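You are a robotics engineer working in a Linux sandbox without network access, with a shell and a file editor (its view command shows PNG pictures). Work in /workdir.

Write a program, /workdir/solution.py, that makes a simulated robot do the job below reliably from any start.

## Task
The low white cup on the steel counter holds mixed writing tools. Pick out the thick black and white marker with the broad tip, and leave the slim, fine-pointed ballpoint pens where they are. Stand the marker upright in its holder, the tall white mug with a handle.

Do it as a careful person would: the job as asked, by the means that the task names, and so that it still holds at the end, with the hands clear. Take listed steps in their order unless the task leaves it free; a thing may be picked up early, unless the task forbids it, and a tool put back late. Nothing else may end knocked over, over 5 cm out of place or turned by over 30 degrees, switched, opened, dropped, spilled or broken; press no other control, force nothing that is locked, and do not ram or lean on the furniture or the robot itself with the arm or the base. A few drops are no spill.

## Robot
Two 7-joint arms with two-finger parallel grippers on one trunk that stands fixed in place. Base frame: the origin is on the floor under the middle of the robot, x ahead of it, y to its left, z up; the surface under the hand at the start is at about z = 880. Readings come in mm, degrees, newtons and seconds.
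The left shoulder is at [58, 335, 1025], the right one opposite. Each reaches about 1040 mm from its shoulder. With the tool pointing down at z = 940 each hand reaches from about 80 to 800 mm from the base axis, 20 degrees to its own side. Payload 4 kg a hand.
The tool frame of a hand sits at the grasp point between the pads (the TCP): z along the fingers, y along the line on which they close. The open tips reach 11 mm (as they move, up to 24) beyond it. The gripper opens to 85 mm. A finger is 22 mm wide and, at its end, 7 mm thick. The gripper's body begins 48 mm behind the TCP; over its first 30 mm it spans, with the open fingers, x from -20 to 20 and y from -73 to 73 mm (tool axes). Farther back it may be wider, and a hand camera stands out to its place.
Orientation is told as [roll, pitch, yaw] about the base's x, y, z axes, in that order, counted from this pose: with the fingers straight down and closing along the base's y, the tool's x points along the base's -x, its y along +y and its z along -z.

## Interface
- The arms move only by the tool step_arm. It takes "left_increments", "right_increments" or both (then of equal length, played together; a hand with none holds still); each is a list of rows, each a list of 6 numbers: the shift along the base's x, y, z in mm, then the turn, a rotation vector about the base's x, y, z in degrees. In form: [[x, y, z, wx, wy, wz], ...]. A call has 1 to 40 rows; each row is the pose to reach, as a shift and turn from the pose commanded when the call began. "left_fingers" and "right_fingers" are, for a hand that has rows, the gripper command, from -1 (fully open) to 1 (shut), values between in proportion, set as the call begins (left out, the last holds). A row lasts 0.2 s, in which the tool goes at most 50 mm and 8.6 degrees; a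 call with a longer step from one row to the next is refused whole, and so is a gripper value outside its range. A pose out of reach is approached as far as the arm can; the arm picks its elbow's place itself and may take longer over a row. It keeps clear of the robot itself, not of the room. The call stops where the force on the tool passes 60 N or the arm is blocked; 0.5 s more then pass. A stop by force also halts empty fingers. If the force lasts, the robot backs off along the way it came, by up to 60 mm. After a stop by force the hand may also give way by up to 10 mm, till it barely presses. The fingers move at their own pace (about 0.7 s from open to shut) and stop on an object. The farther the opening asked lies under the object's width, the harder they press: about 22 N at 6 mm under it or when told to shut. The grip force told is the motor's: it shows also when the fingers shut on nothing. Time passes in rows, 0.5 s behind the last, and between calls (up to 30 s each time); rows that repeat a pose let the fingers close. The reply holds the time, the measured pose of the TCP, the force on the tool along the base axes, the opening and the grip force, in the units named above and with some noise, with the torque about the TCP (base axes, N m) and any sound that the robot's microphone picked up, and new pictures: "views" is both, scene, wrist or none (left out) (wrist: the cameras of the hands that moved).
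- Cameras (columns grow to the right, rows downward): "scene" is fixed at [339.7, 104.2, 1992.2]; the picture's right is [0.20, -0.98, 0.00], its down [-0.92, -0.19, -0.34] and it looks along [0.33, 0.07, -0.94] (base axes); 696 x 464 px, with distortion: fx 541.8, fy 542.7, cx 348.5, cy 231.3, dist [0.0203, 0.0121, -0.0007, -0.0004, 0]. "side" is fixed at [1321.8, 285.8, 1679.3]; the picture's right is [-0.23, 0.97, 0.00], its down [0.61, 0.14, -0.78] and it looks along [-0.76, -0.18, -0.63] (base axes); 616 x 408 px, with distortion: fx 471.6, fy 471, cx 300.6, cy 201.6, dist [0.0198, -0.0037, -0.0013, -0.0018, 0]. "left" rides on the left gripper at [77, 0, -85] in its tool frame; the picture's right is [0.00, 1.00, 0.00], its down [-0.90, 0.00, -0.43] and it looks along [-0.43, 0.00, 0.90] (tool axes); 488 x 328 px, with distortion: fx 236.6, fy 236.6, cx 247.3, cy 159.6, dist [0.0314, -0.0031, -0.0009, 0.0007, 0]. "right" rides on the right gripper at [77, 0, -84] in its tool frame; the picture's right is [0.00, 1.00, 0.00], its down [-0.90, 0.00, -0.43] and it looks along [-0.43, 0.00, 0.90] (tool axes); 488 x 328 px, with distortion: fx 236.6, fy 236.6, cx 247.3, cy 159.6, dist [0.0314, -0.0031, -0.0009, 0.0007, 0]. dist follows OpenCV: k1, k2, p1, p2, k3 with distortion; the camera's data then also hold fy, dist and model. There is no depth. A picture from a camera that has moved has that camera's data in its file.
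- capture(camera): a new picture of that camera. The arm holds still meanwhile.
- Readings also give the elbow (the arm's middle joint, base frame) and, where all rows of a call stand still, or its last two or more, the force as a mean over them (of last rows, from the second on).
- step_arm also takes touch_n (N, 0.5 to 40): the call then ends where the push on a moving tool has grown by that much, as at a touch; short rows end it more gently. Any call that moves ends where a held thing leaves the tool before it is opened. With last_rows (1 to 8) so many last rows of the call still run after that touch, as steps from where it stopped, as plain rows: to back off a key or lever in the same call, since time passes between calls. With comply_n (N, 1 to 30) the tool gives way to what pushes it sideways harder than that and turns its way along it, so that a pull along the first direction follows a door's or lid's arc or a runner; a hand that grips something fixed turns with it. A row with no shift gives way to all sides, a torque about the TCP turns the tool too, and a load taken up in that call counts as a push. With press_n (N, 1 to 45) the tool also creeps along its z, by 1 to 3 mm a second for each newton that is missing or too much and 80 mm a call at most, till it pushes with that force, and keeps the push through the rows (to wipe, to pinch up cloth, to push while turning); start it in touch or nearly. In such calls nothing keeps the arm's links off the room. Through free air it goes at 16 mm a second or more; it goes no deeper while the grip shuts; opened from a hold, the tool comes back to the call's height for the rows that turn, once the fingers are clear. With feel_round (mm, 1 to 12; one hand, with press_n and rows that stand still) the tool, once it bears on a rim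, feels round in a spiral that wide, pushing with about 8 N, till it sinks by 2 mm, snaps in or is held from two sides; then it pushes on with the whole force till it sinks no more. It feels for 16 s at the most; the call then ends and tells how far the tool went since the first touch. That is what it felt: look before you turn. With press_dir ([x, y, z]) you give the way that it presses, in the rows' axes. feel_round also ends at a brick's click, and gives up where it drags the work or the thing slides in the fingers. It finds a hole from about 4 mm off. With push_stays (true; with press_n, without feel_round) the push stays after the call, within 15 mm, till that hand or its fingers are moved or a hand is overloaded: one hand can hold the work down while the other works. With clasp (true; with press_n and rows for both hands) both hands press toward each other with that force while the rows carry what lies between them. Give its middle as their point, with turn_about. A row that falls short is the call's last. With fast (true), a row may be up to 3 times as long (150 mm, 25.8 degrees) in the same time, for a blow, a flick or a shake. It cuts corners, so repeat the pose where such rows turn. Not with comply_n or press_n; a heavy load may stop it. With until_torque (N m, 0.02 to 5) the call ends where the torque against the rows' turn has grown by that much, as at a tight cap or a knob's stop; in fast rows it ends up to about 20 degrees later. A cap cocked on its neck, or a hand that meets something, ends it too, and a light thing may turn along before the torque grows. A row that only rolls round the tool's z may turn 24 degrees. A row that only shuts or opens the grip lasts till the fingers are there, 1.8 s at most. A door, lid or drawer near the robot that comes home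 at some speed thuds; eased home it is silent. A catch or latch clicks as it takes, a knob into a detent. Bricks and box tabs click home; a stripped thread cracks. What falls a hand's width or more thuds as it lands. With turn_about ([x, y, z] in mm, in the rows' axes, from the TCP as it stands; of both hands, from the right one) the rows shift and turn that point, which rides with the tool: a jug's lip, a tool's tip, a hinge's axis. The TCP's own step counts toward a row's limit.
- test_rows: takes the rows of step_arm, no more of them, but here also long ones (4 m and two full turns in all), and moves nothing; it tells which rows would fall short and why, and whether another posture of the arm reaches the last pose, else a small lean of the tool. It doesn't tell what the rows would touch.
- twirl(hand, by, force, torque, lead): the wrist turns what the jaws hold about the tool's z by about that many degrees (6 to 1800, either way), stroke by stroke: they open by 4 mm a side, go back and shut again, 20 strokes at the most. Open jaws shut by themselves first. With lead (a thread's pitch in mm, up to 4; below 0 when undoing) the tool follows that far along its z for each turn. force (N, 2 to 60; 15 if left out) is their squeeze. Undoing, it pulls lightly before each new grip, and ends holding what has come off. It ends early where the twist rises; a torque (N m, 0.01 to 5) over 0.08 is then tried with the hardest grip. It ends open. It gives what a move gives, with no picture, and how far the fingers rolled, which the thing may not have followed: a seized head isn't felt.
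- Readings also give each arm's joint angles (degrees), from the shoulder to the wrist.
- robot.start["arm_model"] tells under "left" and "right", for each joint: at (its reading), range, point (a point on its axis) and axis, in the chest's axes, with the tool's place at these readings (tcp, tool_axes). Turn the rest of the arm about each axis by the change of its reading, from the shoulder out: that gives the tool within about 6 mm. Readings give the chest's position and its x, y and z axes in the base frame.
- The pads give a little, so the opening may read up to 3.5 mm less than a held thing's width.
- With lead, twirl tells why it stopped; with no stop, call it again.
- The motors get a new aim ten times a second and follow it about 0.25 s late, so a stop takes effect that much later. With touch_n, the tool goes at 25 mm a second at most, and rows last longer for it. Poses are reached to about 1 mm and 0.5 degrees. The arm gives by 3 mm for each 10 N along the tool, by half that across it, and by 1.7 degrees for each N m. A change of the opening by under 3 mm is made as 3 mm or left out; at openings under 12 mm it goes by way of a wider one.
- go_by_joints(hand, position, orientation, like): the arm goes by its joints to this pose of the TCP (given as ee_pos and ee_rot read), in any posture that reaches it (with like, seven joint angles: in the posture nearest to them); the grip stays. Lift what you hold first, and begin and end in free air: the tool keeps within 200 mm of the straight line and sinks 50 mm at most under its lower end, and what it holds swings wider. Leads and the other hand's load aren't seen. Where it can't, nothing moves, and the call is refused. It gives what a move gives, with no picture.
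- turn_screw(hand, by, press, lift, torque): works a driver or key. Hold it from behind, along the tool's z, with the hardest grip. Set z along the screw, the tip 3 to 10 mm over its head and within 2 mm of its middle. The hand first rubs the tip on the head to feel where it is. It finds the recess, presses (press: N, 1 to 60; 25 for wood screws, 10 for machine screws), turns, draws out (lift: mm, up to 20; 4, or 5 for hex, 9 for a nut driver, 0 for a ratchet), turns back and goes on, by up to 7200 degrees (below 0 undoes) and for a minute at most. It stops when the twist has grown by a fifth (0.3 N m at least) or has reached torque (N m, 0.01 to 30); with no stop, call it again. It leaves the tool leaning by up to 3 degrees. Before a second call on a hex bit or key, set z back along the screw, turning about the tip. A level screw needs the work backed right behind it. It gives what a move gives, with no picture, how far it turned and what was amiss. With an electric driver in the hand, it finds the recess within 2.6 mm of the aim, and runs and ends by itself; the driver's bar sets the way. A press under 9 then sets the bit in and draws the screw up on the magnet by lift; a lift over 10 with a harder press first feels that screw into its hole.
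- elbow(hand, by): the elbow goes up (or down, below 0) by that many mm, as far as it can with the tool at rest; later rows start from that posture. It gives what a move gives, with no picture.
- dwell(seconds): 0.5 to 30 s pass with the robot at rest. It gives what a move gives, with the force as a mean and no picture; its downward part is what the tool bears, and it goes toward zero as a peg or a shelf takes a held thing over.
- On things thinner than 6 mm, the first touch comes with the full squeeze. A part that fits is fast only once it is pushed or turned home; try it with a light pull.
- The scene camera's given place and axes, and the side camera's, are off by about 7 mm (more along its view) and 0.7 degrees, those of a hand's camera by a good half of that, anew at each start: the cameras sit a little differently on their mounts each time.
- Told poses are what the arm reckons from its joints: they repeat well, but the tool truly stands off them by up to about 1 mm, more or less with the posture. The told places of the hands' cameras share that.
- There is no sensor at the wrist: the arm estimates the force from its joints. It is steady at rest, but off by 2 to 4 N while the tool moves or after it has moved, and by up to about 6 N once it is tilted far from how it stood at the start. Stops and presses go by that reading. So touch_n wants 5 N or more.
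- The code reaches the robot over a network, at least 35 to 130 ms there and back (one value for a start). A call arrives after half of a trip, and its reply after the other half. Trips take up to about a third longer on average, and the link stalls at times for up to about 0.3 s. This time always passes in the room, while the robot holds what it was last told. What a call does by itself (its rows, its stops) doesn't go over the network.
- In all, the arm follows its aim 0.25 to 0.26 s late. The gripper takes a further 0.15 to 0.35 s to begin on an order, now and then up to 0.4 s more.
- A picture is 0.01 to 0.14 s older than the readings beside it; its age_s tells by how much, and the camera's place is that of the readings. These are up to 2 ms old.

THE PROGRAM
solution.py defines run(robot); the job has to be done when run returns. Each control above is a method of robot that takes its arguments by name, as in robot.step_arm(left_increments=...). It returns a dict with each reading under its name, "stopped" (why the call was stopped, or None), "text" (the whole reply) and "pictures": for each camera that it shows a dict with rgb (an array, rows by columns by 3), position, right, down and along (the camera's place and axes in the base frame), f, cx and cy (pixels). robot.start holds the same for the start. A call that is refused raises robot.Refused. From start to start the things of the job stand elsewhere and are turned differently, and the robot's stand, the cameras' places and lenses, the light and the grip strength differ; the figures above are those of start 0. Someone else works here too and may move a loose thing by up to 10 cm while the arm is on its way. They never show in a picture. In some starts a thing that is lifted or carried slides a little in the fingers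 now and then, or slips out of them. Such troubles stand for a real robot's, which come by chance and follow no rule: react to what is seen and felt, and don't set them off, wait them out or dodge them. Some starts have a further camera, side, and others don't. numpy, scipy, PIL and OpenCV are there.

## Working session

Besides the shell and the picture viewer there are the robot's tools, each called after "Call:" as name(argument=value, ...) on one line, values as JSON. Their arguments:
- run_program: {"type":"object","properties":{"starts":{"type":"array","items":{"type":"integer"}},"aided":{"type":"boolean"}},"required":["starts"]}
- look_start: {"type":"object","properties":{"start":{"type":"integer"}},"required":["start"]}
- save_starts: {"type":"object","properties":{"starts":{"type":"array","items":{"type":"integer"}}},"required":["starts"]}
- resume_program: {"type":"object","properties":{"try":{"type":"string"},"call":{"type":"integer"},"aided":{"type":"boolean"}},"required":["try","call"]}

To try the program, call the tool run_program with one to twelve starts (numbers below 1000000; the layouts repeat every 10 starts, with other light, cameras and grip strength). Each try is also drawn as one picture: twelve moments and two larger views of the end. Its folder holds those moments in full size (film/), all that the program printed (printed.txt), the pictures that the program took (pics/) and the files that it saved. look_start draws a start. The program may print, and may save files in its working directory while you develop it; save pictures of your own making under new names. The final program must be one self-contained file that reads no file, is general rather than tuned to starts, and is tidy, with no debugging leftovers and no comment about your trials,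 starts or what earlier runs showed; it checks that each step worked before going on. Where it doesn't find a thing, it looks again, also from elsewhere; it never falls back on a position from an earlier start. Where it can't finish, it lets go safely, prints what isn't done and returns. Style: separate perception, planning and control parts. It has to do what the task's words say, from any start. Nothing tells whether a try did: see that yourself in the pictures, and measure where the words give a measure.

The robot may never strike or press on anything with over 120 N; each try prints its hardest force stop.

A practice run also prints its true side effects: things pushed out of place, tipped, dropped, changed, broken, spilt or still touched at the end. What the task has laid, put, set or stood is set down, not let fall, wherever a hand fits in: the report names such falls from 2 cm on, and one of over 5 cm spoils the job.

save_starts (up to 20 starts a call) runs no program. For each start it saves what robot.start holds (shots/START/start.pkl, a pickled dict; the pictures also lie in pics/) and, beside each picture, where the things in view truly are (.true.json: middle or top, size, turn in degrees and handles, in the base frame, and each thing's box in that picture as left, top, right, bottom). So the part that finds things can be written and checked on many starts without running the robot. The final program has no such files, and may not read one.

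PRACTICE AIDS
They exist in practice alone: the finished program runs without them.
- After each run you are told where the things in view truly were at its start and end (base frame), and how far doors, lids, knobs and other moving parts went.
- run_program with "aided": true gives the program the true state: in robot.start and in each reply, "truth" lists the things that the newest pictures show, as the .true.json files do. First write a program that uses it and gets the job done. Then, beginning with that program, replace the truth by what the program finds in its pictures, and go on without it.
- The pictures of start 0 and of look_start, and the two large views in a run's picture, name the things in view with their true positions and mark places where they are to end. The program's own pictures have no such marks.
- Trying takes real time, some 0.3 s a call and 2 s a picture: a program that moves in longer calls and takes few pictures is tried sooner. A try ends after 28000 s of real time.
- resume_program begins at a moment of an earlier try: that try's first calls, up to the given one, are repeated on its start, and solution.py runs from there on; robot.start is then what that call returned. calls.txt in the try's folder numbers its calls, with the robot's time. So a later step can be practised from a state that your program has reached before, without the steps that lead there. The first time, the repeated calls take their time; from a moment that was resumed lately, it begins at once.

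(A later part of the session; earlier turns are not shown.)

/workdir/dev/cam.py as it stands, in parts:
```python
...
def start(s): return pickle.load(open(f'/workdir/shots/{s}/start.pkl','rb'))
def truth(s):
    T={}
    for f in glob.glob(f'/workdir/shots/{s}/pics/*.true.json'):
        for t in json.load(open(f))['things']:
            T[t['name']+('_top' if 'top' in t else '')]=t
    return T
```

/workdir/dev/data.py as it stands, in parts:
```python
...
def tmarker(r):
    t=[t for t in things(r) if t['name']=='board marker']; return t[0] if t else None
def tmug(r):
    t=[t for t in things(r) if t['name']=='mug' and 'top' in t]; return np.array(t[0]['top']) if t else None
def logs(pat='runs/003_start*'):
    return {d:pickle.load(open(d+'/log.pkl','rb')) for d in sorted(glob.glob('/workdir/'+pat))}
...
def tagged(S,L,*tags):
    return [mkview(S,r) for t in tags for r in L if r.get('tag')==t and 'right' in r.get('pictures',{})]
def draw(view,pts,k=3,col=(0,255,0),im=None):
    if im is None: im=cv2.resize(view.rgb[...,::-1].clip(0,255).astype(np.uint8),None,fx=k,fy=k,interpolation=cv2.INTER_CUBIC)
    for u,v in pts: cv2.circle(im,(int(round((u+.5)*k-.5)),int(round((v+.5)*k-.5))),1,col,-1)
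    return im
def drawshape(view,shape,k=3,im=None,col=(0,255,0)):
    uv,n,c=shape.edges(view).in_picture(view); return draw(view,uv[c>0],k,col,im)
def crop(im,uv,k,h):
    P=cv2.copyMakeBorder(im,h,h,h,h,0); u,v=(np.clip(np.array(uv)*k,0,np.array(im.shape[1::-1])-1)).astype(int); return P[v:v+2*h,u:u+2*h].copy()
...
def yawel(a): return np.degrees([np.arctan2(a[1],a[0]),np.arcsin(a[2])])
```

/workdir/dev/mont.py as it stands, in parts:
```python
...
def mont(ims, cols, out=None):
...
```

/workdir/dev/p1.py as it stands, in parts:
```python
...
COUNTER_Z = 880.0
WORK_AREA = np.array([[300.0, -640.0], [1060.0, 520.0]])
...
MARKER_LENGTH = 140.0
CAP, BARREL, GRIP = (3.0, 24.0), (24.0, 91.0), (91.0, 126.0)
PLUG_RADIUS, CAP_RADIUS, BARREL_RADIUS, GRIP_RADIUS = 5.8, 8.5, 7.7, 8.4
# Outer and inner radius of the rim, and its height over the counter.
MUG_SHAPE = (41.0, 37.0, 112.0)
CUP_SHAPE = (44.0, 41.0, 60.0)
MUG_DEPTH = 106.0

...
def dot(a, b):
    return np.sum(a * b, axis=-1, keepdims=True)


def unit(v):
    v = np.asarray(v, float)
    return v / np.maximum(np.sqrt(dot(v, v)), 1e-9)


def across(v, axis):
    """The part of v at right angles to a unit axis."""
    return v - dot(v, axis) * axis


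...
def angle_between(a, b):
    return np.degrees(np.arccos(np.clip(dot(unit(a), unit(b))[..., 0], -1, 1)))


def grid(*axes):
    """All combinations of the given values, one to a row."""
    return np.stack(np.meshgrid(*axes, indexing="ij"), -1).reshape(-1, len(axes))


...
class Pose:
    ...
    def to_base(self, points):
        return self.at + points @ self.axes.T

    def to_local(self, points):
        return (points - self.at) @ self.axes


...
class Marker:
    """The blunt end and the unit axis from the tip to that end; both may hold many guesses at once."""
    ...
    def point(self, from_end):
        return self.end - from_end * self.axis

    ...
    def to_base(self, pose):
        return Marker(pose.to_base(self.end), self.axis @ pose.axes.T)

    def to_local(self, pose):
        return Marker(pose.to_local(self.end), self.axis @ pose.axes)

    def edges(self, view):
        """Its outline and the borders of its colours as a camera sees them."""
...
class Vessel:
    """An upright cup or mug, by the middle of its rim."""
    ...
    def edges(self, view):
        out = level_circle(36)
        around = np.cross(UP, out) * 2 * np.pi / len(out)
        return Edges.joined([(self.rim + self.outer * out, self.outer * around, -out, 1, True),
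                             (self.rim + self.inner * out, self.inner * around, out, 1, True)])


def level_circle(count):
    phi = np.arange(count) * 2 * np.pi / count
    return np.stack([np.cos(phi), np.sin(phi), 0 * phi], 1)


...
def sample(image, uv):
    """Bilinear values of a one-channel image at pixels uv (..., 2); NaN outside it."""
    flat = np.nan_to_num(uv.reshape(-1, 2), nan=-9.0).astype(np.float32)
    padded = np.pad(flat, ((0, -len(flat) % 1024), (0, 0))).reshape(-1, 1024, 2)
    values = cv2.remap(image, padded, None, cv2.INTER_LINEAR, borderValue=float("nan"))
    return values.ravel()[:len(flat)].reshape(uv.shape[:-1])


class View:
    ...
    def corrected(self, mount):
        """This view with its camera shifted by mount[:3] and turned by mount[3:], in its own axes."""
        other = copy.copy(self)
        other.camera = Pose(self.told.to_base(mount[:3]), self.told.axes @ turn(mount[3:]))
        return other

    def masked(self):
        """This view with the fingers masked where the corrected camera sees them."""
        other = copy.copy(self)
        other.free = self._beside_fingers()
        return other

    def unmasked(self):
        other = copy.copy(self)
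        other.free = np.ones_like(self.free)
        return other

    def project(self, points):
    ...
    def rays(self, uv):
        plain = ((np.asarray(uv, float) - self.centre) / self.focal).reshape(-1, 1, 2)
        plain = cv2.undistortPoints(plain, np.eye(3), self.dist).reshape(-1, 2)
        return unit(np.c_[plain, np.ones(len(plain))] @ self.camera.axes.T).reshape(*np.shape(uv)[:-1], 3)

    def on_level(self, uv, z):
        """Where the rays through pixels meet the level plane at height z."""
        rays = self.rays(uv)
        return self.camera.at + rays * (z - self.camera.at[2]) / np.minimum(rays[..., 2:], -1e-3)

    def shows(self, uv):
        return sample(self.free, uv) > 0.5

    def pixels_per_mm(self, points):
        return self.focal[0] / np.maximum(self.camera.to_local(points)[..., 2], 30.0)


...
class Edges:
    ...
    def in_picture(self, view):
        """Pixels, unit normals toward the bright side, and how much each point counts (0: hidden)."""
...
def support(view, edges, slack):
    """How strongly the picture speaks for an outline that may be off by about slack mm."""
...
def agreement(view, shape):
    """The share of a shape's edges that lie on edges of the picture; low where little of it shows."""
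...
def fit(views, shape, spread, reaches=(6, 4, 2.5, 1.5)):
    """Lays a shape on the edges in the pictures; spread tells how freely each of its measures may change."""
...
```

View /workdir/dev/m_a.png

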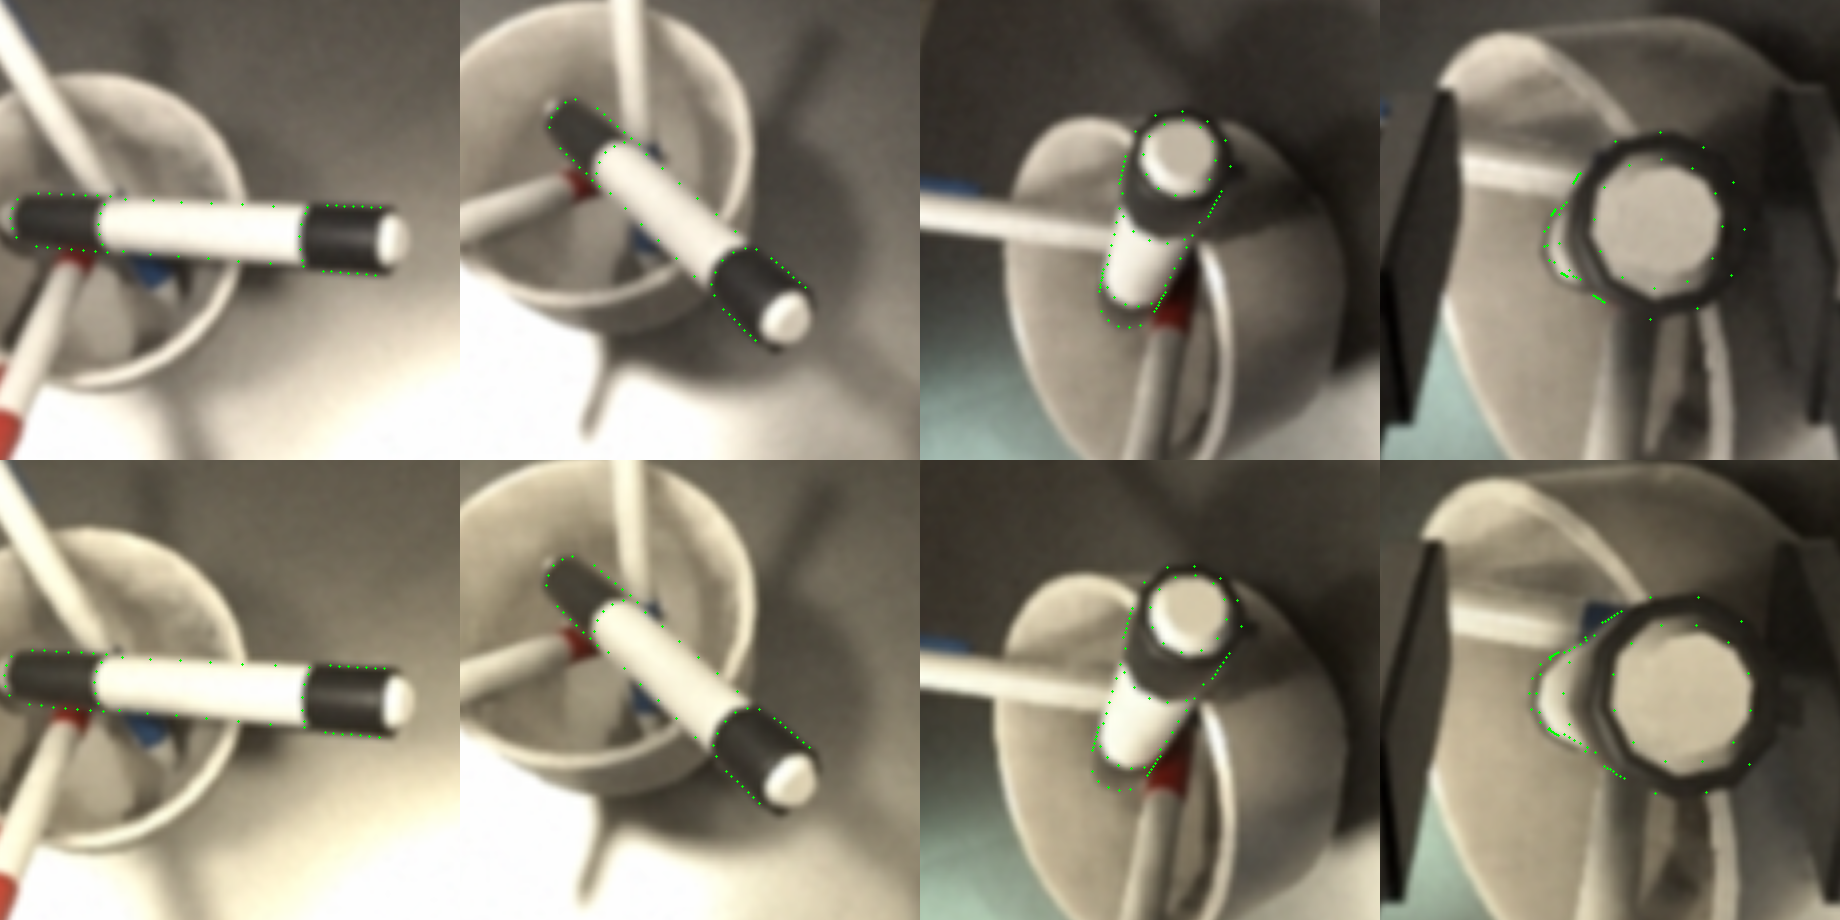

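```bash
cd /workdir/dev; cat > p2.py <<'E'


# ----- the marker -----

MARKER_SPREAD = np.array([10.0, 10.0, 10.0, 8.0, 8.0])


def on_counter(points):
    return np.all((points[..., :2] > WORK_AREA[0]) & (points[..., :2] < WORK_AREA[1]), axis=-1)


def dark_spots(view):
    """Pixels in the middle of dark patches about as wide as the marker."""
    spots = []
    for sigma in (2.2, 3.6, 6.0):
        depth = cv2.GaussianBlur(view.light, (0, 0), 2 * sigma) - cv2.GaussianBlur(view.light, (0, 0), sigma)
        deepest = depth >= cv2.dilate(depth, np.ones((int(2 * sigma) | 1,) * 2))
        spots.append(np.argwhere(deepest & (depth > 0.06) & (view.free > 0))[:, ::-1])
    spots = np.concatenate(spots).astype(float)
    return spots[on_counter(view.on_level(spots, COUNTER_Z + 60))]


def white_bars(view):
    """Both ends (n, 2, 2) of the white bars that have a dark patch at either end, the clearest first."""
    spots = dark_spots(view)
    a, b = (spots[index] for index in np.triu_indices(len(spots), 1))
    scale = view.pixels_per_mm(view.on_level((a + b) / 2, COUNTER_Z + 60))
    length = np.linalg.norm(b - a, axis=1) / scale
    a, b, scale = (part[(length > 30) & (length < 150)] for part in (a, b, scale))
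    shares = np.linspace(0, 1, 60)
    profile = sample(view.light, a[:, None] + shares[:, None] * (b - a)[:, None])
    dark, bright = np.maximum(profile[:, 0], profile[:, -1]), np.percentile(profile[:, 20:40], 15, axis=1)
    white = profile > (bright - 0.45)[:, None]
    first, last = white.argmax(1), len(shares) - 1 - white[:, ::-1].argmax(1)
    ends = a[:, None] + shares[np.c_[first, last]][..., None] * (b - a)[:, None]
    aside = unit(b - a)[:, ::-1] * [1, -1] * 13 * scale[:, None]
    middle = a[:, None] + shares[20:40, None] * (b - a)[:, None]
    surround = np.nan_to_num([sample(view.light, middle + side * aside[:, None]).mean(1) for side in (-1, 1)], nan=9)
    narrow = np.clip(bright - surround.max(0), 0, 0.5)
    kept = np.flatnonzero((bright - dark > 0.7) & (white.sum(1) == last - first + 1))
    return ends[kept[np.argsort(-(bright - dark + 2 * narrow)[kept])][:120]]


def marker_guesses(view_a, bars_a, view_b, bars_b):
    """Markers whose barrel would make one bar in each of two pictures."""
    rays_a = view_a.rays(bars_a)[:, None]
    rays_b = view_b.rays(np.r_[bars_b, bars_b[:, ::-1]])[None]
    base, cos = view_b.camera.at - view_a.camera.at, dot(rays_a, rays_b)
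    sine_squared = np.maximum(1 - cos ** 2, 1e-4)
    on_a = view_a.camera.at + rays_a * (dot(base, rays_a) - cos * dot(base, rays_b)) / sine_squared
    on_b = view_b.camera.at + rays_b * (cos * dot(base, rays_a) - dot(base, rays_b)) / sine_squared
    ends = (on_a + on_b) / 2
    length = np.linalg.norm(ends[..., 0, :] - ends[..., 1, :], axis=-1)
    height = ends[..., 2] - COUNTER_Z
    likely = (np.linalg.norm(on_a - on_b, axis=-1) < 9) & (height > -10) & (height < 170)
    ends = ends[likely.all(-1) & (np.abs(length - (BARREL[1] - BARREL[0])) < 14)]
    ends = np.r_[ends, ends[:, ::-1]]
    axis = unit(ends[:, 0] - ends[:, 1])
    toward = unit(across((view_a.camera.at + view_b.camera.at) / 2 - ends[:, 0], axis))
    return Marker(ends.mean(1) - CAP_RADIUS * toward + np.mean(BARREL) * axis, axis)


def second_best(views, shape):
    """How well the shape agrees with the second best of the pictures."""
    return sorted(agreement(view, shape) for view in views)[-2]


def showing(views, shape):
    """The pictures in which a good part of the shape would show."""
    return [view for view in views if shape.edges(view).in_picture(view)[2].sum() > 12]


def best_fit(views, guesses, spread, enough):
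    """Of several guesses at a shape, the fitted one that two pictures bear out best, or None."""
    found = []
    for guess in guesses:
        usable = showing(views, guess)
        if len(usable) >= 2:
            shape = fit(usable, guess, spread)
            if second_best(usable, shape) >= enough:
                found.append((sum(support(view, shape.edges(view), 1.5) for view in views), shape))
    return max(found, key=lambda item: item[0])[1] if found else None


def likeliest(views, guesses, slack, count):
    """The few best supported among many marker guesses, no two of them alike."""
    scores = sum(support(view, guesses.edges(view), slack) for view in views)
    chosen = []
    while len(chosen) < count and np.max(scores, initial=0) > 0:
        best = guesses[np.argmax(scores)]
        chosen.append(best)
        scores[(np.linalg.norm(guesses.end - best.end, axis=1) < 3 * slack)
               & (angle_between(guesses.axis, best.axis) < 4 * slack)] = 0
    return chosen


def find_marker(views):
    """The marker, where at least two of the pictures show it, or None."""
    sightings = [(view, bars) for view in views if len(bars := white_bars(view))]
    guesses = [marker_guesses(*a, *b) for a, b in itertools.combinations(sightings, 2)]
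    if not sum(len(guess.end) for guess in guesses):
        return None
    guesses = Marker(np.concatenate([g.end for g in guesses]), np.concatenate([g.axis for g in guesses]))
    return best_fit(views, likeliest(views, guesses, 4.0, 5), MARKER_SPREAD, 0.55)


def find_held_marker(view, held):
    """Where the marker now lies between the pads (tool frame), given where it lay before; or None."""
    view = view.unmasked()
    sideways = np.array([0.0, 1.0, 0.0])

    def moved(changes):
        swing, down, aside = changes.T[..., None]
        axis = np.cos(np.radians(swing)) * held.axis + np.sin(np.radians(swing)) * np.cross(sideways, held.axis)
        from_end = held.end @ held.axis
        return Marker(held.point(from_end) + (from_end - down) * axis + aside * np.cross(sideways, axis), axis)

    def refined(guess):
        marker = fit([view], guess.to_base(view.tool), MARKER_SPREAD / 3, reaches=(2.5, 1.5))
        return support(view, marker.edges(view), 1.0), agreement(view, marker), marker.to_local(view.tool)

    still = refined(held)
    guesses = moved(grid(np.arange(-69, 70, 3), np.arange(-12, 33, 4), np.arange(-10, 10.1, 1.25)))
    found = [refined(guess.to_local(view.tool)) for guess in likeliest([view], guesses.to_base(view.tool), 1.5, 3)]
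    score, agreed, marker = max(found + [(still[0] + 4, *still[1:])], key=lambda item: item[0])
    return marker if agreed > 0.5 else None


def find_marker_in(mug, views):
    """The marker standing in the mug, or None."""
    tips = mug.rim + np.c_[grid(*[np.arange(-30, 31, 10)] * 2), np.full(49, -MUG_DEPTH)]
    tips = tips[np.linalg.norm((tips - mug.rim)[:, :2], axis=1) < mug.inner]
    rests = mug.rim + (mug.inner - CAP_RADIUS) * level_circle(48)
    axis = unit(rests[:, None] - tips).reshape(-1, 3)
    tips = np.tile(tips, (len(rests), 1))
    guesses = Marker(np.r_[tips + MARKER_LENGTH * axis, tips], np.r_[axis, -axis])
    return best_fit(views, likeliest(views, guesses, 3.0, 4), MARKER_SPREAD, 0.45)


# ----- the mug, the cup and the pens -----

def find_vessel(views, shape, near=None, within=160.0):
    """A cup or mug of the given shape that two of the pictures show, or None."""
    outer, inner, height = shape
    low, high = WORK_AREA if near is None else (near[:2] - within - outer, near[:2] + within + outer)
    cell = 2.0
    xs, ys = np.arange(low[0], high[0], cell), np.arange(low[1], high[1], cell)
    level = grid(xs, ys, [COUNTER_Z + height]).reshape(len(xs), len(ys), 3)
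    offsets = cell * np.arange(-int(outer / cell) - 2, int(outer / cell) + 3)
    offsets = offsets[:, None] + 1j * offsets
    ring = (np.abs(offsets) > inner - 2) & (np.abs(offsets) < outer + 2)
    ring = ring / ring.sum()
    radial, covered = 0, 0
    for view in views:
        uv = view.project(level)
        shown = view.shows(uv)
        along_x, along_y = np.gradient(np.where(shown, sample(view.light, uv), np.nan))
        slope = np.nan_to_num(along_x + 1j * along_y)
        radial = radial + slope ** 2 / (np.abs(slope) ** 2 + 0.04 ** 2)
        covered = covered + shown
    scores = fftconvolve(radial, ring * np.exp(-2j * np.angle(offsets)), "same").real
    scores /= np.maximum(fftconvolve(covered, ring, "same"), 1.6)
    guesses = []
    while len(guesses) < 3 and scores.max() > 0.15:
        rim = level.reshape(-1, 3)[scores.argmax()]
        guesses.append(Vessel(rim, outer, inner))
        scores[np.linalg.norm(level - rim, axis=-1) < outer] = 0
    vessel = best_fit(views, guesses, np.array([8.0, 8.0, 8.0]), 0.45)
    return vessel if vessel and abs(vessel.rim[2] - COUNTER_Z - height) < 12 else None


def find_pens(views, cup):
    """Points on the pens that lean in the cup, found by their coloured caps."""
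    spots = cup.rim + grid(np.arange(-110, 111, 3), np.arange(-110, 111, 3), np.arange(15, 100, 3))
    votes, seen_by = np.zeros((2, len(spots))), np.zeros(len(spots))
    for view in views:
        red, green, blue = np.moveaxis(np.log(view.rgb + 10), -1, 0)
        uv = view.project(spots)
        shown = view.shows(uv)
        votes += shown & np.array([sample(red - green, uv) > 0.45, sample(blue - red, uv) > 0.35])
        seen_by += shown
    caps = spots[(seen_by >= 2) & (votes.max(0) == seen_by)]
    floor = np.r_[cup.rim[:2], COUNTER_Z]
    points = (caps + np.linspace(-0.05, 0.6, 14)[:, None, None] * (floor - caps)).reshape(-1, 3)
    return np.unique(np.round(points / 4), axis=0) * 4
E
cat > build.sh <<'E'
#!/bin/sh
cd /workdir/dev; cat p1.py p2.py $(ls p3.py p4.py 2>/dev/null) > sol.py
E
chmod +x build.sh; ./build.sh
cat > t.py <<'E'
import sys; sys.path.insert(0,'/workdir/dev')
import sol as S, time
from data import *; from mont import *
MM=pickle.load(open('mounts.pkl','rb')); ims=[]
def T(f,*a,**k):
    t=time.time(); r=f(*a,**k); return r,round(time.time()-t,1)
for d,L in logs().items():
    m=MM[d]; g=lambda *t:[v.corrected(m).masked() for v in tagged(S,L,*t)]
    c=np.array(tmarker(L[0])['centre']); o=[]
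    for tags in (('survey','look1'),('look1','look2')):
        V=g(*tags); k,t=T(S.find_marker,V); o+=[[len(S.white_bars(v)) for v in V],None if k is None else np.r_[k.point(70)-c,yawel(k.axis),S.second_best(V,k)].round(1),t]
    V=g('survey','look1','look2'); cup,t=T(S.find_vessel,V,S.CUP_SHAPE,c); o+=['cup',cup and np.r_[cup.rim-c,S.second_best(V,cup)].round(1),t]
    if cup:
        P,t=T(S.find_pens,V,cup); o+=[len(P),t]
        if len(ims)<4: ims.append(crop(draw(V[2],V[2].project(P),3,(255,255,0),drawshape(V[2],cup)),V[2].project(cup.rim),3,300))
    V=g('survey','mid','near'); mug,t=T(S.find_vessel,V,S.MUG_SHAPE); o+=['mug',mug and np.r_[mug.rim-tmug(L[0]),S.second_best(V,mug)].round(1),t]
    if mug and len(ims)<4: ims.append(crop(drawshape(V[2],mug),V[2].project(mug.rim),3,300))
    print(*o)
mont(ims,4,'m_a.png')
E
python t.py
```

```text
[120, 120] [   2.1   -1.4    1.8 -104.2   28.3    0.8] 1.0 [120, 120] [   1.9   -1.4    2.4 -104.2   28.3    0.9] 1.0 cup [ 0.3 21.1  9.6  0.5] 0.1 798 0.0 mug [  0.7   0.  109.1   0.8] 0.2
[80, 120] [   2.    -0.7    1.8 -104.3   27.9    0.8] 0.9 [120, 120] [   1.8   -0.7    1.9 -104.1   28.1    0.9] 1.0 cup [ 0.2 22.2  9.9  0.5] 0.1 865 0.0 mug [ -0.7   0.7 110.8   0.8] 0.2
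[120, 120] [   2.    -1.     1.5 -104.3   28.3    0.8] 1.0 [120, 120] [   1.3   -1.1    2.9 -104.2   28.3    0.9] 1.0 cup None 0.1 mug [  0.5   0.2 108.1   0.8] 0.2
[115, 120] [   2.3   -0.3    0.5 -104.2   27.9    0.8] 1.0 [120, 120] [   0.9   -0.6    3.4 -104.2   28.5    0.9] 1.2 cup [-0.1 22.6 10.4  0.5] 0.1 929 0.0 mug [ -0.1   1.  110.4   0.9] 0.2
[76, 120] [   3.    -1.4   -0.2 -104.1   28.2    0.7] 1.0 [120, 120] [   1.8   -1.9    2.6 -104.2   28.8    0.9] 1.0 cup None 0.1 mug [  0.   -0.2 110.8   0.8] 0.2
[120, 120] [   2.4   -0.6    3.  -104.6   28.1    0.7] 0.9 [120, 120] [   1.3   -0.8    4.  -104.1   28.4    0.8] 1.1 cup None 0.1 mug [  0.2   0.8 109.9   0.8] 0.2
[110, 120] [   3.    -1.5    1.6 -104.4   28.2    0.8] 1.0 [120, 120] [   1.5   -1.7    5.1 -104.4   28.7    0.9] 1.1 cup [ 1.  21.4 10.9  0.5] 0.1 666 0.0 mug [  0.6   0.4 110.9   0.9] 0.2
[120, 120] [   2.6   -0.3    2.6 -104.3   27.8    0.7] 1.0 [120, 120] [   0.9   -1.     5.1 -104.1   28.7    0.8] 1.1 cup None 0.1 mug [  1.    0.8 107.4   0.9] 0.2
[90, 120] [   2.1   -0.7    1.2 -104.2   27.9    0.7] 1.0 [120, 120] [   2.2   -0.6    0.5 -104.1   27.9    0.9] 1.1 cup [ 0.1 22.1  8.3  0.5] 0.1 905 0.0 mug [ -1.   -0.1 111.6   0.9] 0.2
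[120, 120] [   2.1   -0.4    3.4 -104.5   28.1    0.7] 1.0 [120, 120] [   2.2   -0.3    2.2 -104.3   27.9    0.9] 1.1 cup [ 0.5 22.1  9.6  0.5] 0.1 755 0.0 mug [  1.    1.8 107.8   0.8] 0.2
[80, 120] [   3.    -0.9    0.8 -104.1   27.9    0.8] 0.8 [120, 120] [   2.4   -1.     1.2 -104.    28.2    0.9] 1.1 cup [ 0.7 21.5  8.9  0.5] 0.1 913 0.0 mug [  0.3   0.4 109.8   0.8] 0.2
[120, 120] [   3.3   -0.8    2.3 -104.4   28.     0.8] 0.9 [120, 120] [   3.3   -0.6    1.7 -104.2   27.8    0.9] 1.1 cup None 0.1 mug [  1.8  -0.  108.2   0.8] 0.2
```

View /workdir/dev/m_a.png

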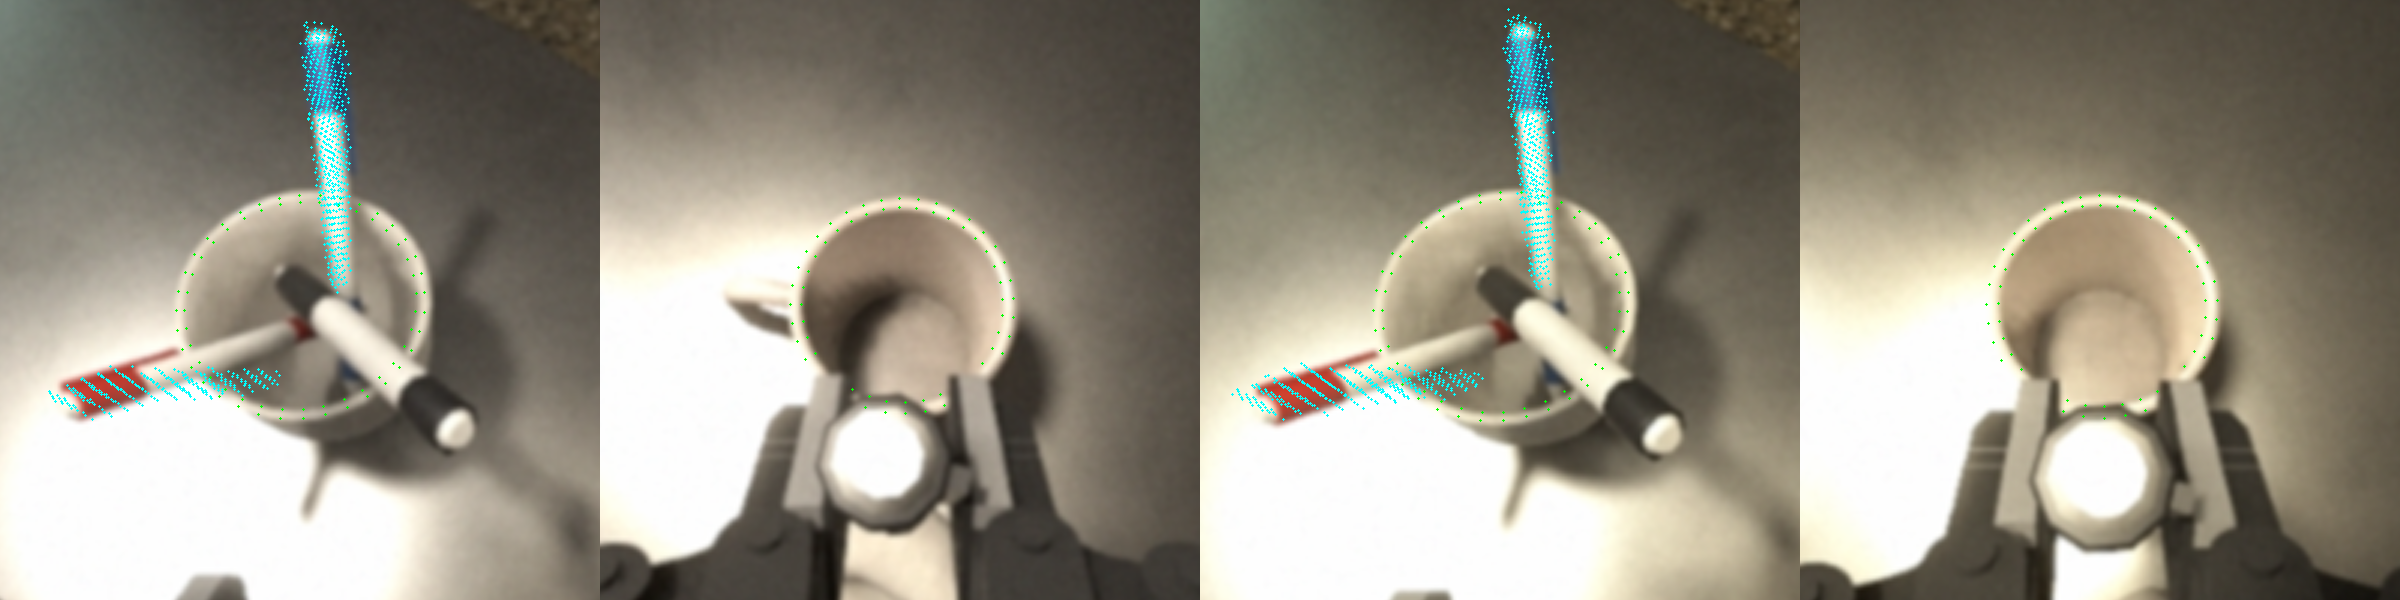

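```bash
cd /workdir/dev; cat > t.py <<'E'
import sys; sys.path.insert(0,'/workdir/dev')
import sol as S, time
from data import *; from mont import *
MM=pickle.load(open('mounts.pkl','rb')); ims=[]
class Free(S.Vessel):
    def changed(s,by): return Free(s.rim+by[:3],s.outer+by[3],s.inner+by[4])
A=[];B=[]
for d,L in logs().items():
    m=MM[d]; g=lambda *t:[v.corrected(m).masked() for v in tagged(S,L,*t)]
    c=np.array(tmarker(L[0])['centre'])
    V=g('survey','look1','look2','pre','mid'); k=S.fit(V,Free(c+[0,20,2],47,43),np.array([8,8,8,3,3.]),(4,3,2,1.5,1.5)); A.append(np.r_[k.rim[:2]-c[:2],k.rim[2],k.outer,k.inner,[S.agreement(v,k) for v in V]])
    V=g('survey','mid','near','in','away'); t=tmug(L[0]); k=S.fit(V,Free(t+[0,0,106],41,37),np.array([8,8,8,3,3.]),(4,3,2,1.5,1.5)); B.append(np.r_[k.rim[:2]-t[:2],k.rim[2],k.outer,k.inner,[S.agreement(v,k) for v in V]])
for X in (A,B): print(np.mean(X,0)); print(np.std(X,0)); print(np.min(X,0))
E
python t.py
```

```text
[  3.9   26.62 937.25  47.45  43.08   0.79   0.76   0.71   0.72   0.81]
[0.42 0.54 1.02 0.12 0.15 0.04 0.03 0.06 0.1  0.05]
[  3.24  25.59 935.26  47.23  42.86   0.69   0.72   0.6    0.5    0.68]
[  0.59   0.28 992.94  42.07  37.67   0.98   0.28   0.84   0.74   0.91]
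[0.34 0.47 0.38 0.06 0.08 0.02 0.34 0.04 0.12 0.01]
[ -0.01  -0.47 992.24  41.94  37.49   0.94   0.     0.79   0.45   0.89]
```

```bash
cd /workdir/dev; python - <<'E'
s=open('p1.py').read()
s=s.replace("MUG_SHAPE = (41.0, 37.0, 112.0)","MUG_SHAPE = (42.0, 37.7, 112.5)").replace("CUP_SHAPE = (44.0, 41.0, 60.0)","CUP_SHAPE = (47.4, 43.1, 57.5)").replace("MUG_DEPTH = 106.0","MUG_DEPTH = 106.5")
open('p1.py','w').write(s)
s=open('p2.py').read()
s=s.replace("""    floor = np.r_[cup.rim[:2], COUNTER_Z]
    points = (caps + np.linspace(-0.05, 0.6, 14)[:, None, None] * (floor - caps)).reshape(-1, 3)""","""    crossing = (cup.rim + np.r_[cup.rim[:2], COUNTER_Z]) / 2
    points = (caps + np.linspace(-0.05, 0.7, 16)[:, None, None] * (crossing - caps)).reshape(-1, 3)""")
open('p2.py','w').write(s)
E
./build.sh; cat > t.py <<'E'
import sys; sys.path.insert(0,'/workdir/dev')
import sol as S, time, cam
from data import *; from mont import *
MM=pickle.load(open('mounts.pkl','rb')); ims=[]
def T(f,*a,**k):
    t=time.time(); r=f(*a,**k); return r,round(time.time()-t,1)
ax=np.array([np.sin(np.radians(40)),0,-np.cos(np.radians(40))]); held=S.Marker(28*ax,ax)
for d,L in list(logs().items())[:6]:
    m=MM[d]; g=lambda *t:[v.corrected(m).masked() for v in tagged(S,L,*t)]
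    o=[]
    for v in g('lift2','near','in','away'):
        k,t=T(S.find_held_marker,v,held); o+=[k and np.r_[k.end-held.end,np.degrees(np.arctan2(k.axis[0],-k.axis[2])),S.agreement(v.unmasked(),k.to_base(v.tool))].round(1)]
    V=g('away','away'); mug=S.Vessel(tmug(L[0])+[0,0,106.5],42,37.7); k,t2=T(S.find_marker_in,mug,V)
    print(*o,t,k and np.r_[k.point(70)-tmarker(L[-1])['centre'],yawel(k.axis)[1]-tmarker(L[-1])['tilt'],S.agreement(V[0],k)].round(1),t2)
for s in range(10):
    r=cam.start(s); t=cam.truth(s); c=np.array(t['board marker']['centre']); print(s,c[:2],np.array(t['mug_top']['top'])[:2]-c[:2] if 'mug_top' in t else None,r['right_ee_pos'],r['right_ee_rot'],r['right_joint angles'][-1],r['left_ee_pos'])
print([j['range'] for j in r['arm_model']['right']['joints']] if 'joints' in r['arm_model']['right'] else r['arm_model']['right'].keys())
E
python t.py
```

```text
[ 9.9 -1.  -2.7 39.2  0.7] [ 25.    1.1  21.9 107.3   0.6] [  5.4   0.5 -13.5  44.2   0.7] None 0.7 [-4.8  0.  17.2  1.1  0.9] 1.2
[ 4.4 -1.3  3.6 39.4  0.9] [ 6.8 -1.7  2.9 38.9  0.6] [ 22.8  -1.6  24.4 104.3   0.5] None 0.4 [-6.   0.2 17.9  2.   0.9] 1.2
None [24.9  0.1 21.7 99.1  0.6] [ 20.5  -0.8  28.2 112.7   0.5] None 0.4 [-5.2  0.3 16.  -1.   0.9] 1.1
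[ 6.  -2.   5.5 42.7  0.9] [ 7.9 -1.4  4.4 37.9  0.8] [14.8 -1.4 -3.2 73.8  0.7] [ -9.1  -1.7  30.6 -13.6   0.6] 0.6 [-2.6  0.8 13.6 -2.2  0.7] 1.2
[ 9.  -1.8  1.5 33.4  0.8] [15.8  0.1 16.9 94.4  0.6] None None 0.4 [-3.2 -0.2 16.5  1.9  0.9] 1.2
[ 7.5 -2.1  0.7 31.9  0.6] [17.9 -1.2 14.6 95.3  0.5] None None 0.5 [-3.7  0.5 11.6 -4.9  0.9] 1.1
0 [797.  84.] [-151. -443.] [382.4, -255.2, 1136.6] [0.0, 0.0, 0.0] 139.2 [461.6, 583.9, 1132.3]
1 [797. 184.] [ -97. -389.] [408.2, -211.2, 1167.1] [0.0, 0.0, 0.0] 151.6 [426.8, 171.6, 1133.4]
2 [797. 134.] [ -93. -346.] [339.5, -163.1, 1189.1] [0.0, 0.0, -0.1] 149.3 [428.6, 166.9, 1138.5]
3 [847.  84.] [-102. -343.] [330.7, -179.9, 1188.0] [0.0, 0.0, 0.0] 151.2 [430.9, 160.4, 1104.9]
4 [797. 134.] [-123. -382.] [425.2, -175.2, 1125.5] [0.0, 0.0, 0.0] 145.9 [354.8, 124.1, 1150.0]
5 [797. 184.] [ -82. -452.] [404.0, -219.4, 1129.3] [0.0, 0.0, 0.0] 138.1 [353.0, 130.4, 1174.0]
6 [797. 184.] [ -66. -280.] [435.7, -146.8, 1143.6] [0.0, 0.0, 0.0] 146.3 [343.4, 153.2, 1163.2]
7 [797. 134.] [ -51. -494.] [407.5, -212.4, 1128.3] [0.0, 0.0, 0.0] 144.4 [435.6, 147.1, 1139.1]
8 [797. 184.] [-137. -427.] [411.5, -206.1, 1105.3] [0.1, -0.1, 0.0] 141.2 [348.2, 142.8, 1197.5]
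9 [847. 134.] [ -65. -462.] [413.6, -202.4, 1140.2] [0.0, -0.1, 0.0] 147.8 [363.0, 98.9, 1162.0]
dict_keys(['at', 'range', 'point', 'axis', 'slides', 'tcp', 'tool_axes'])
```

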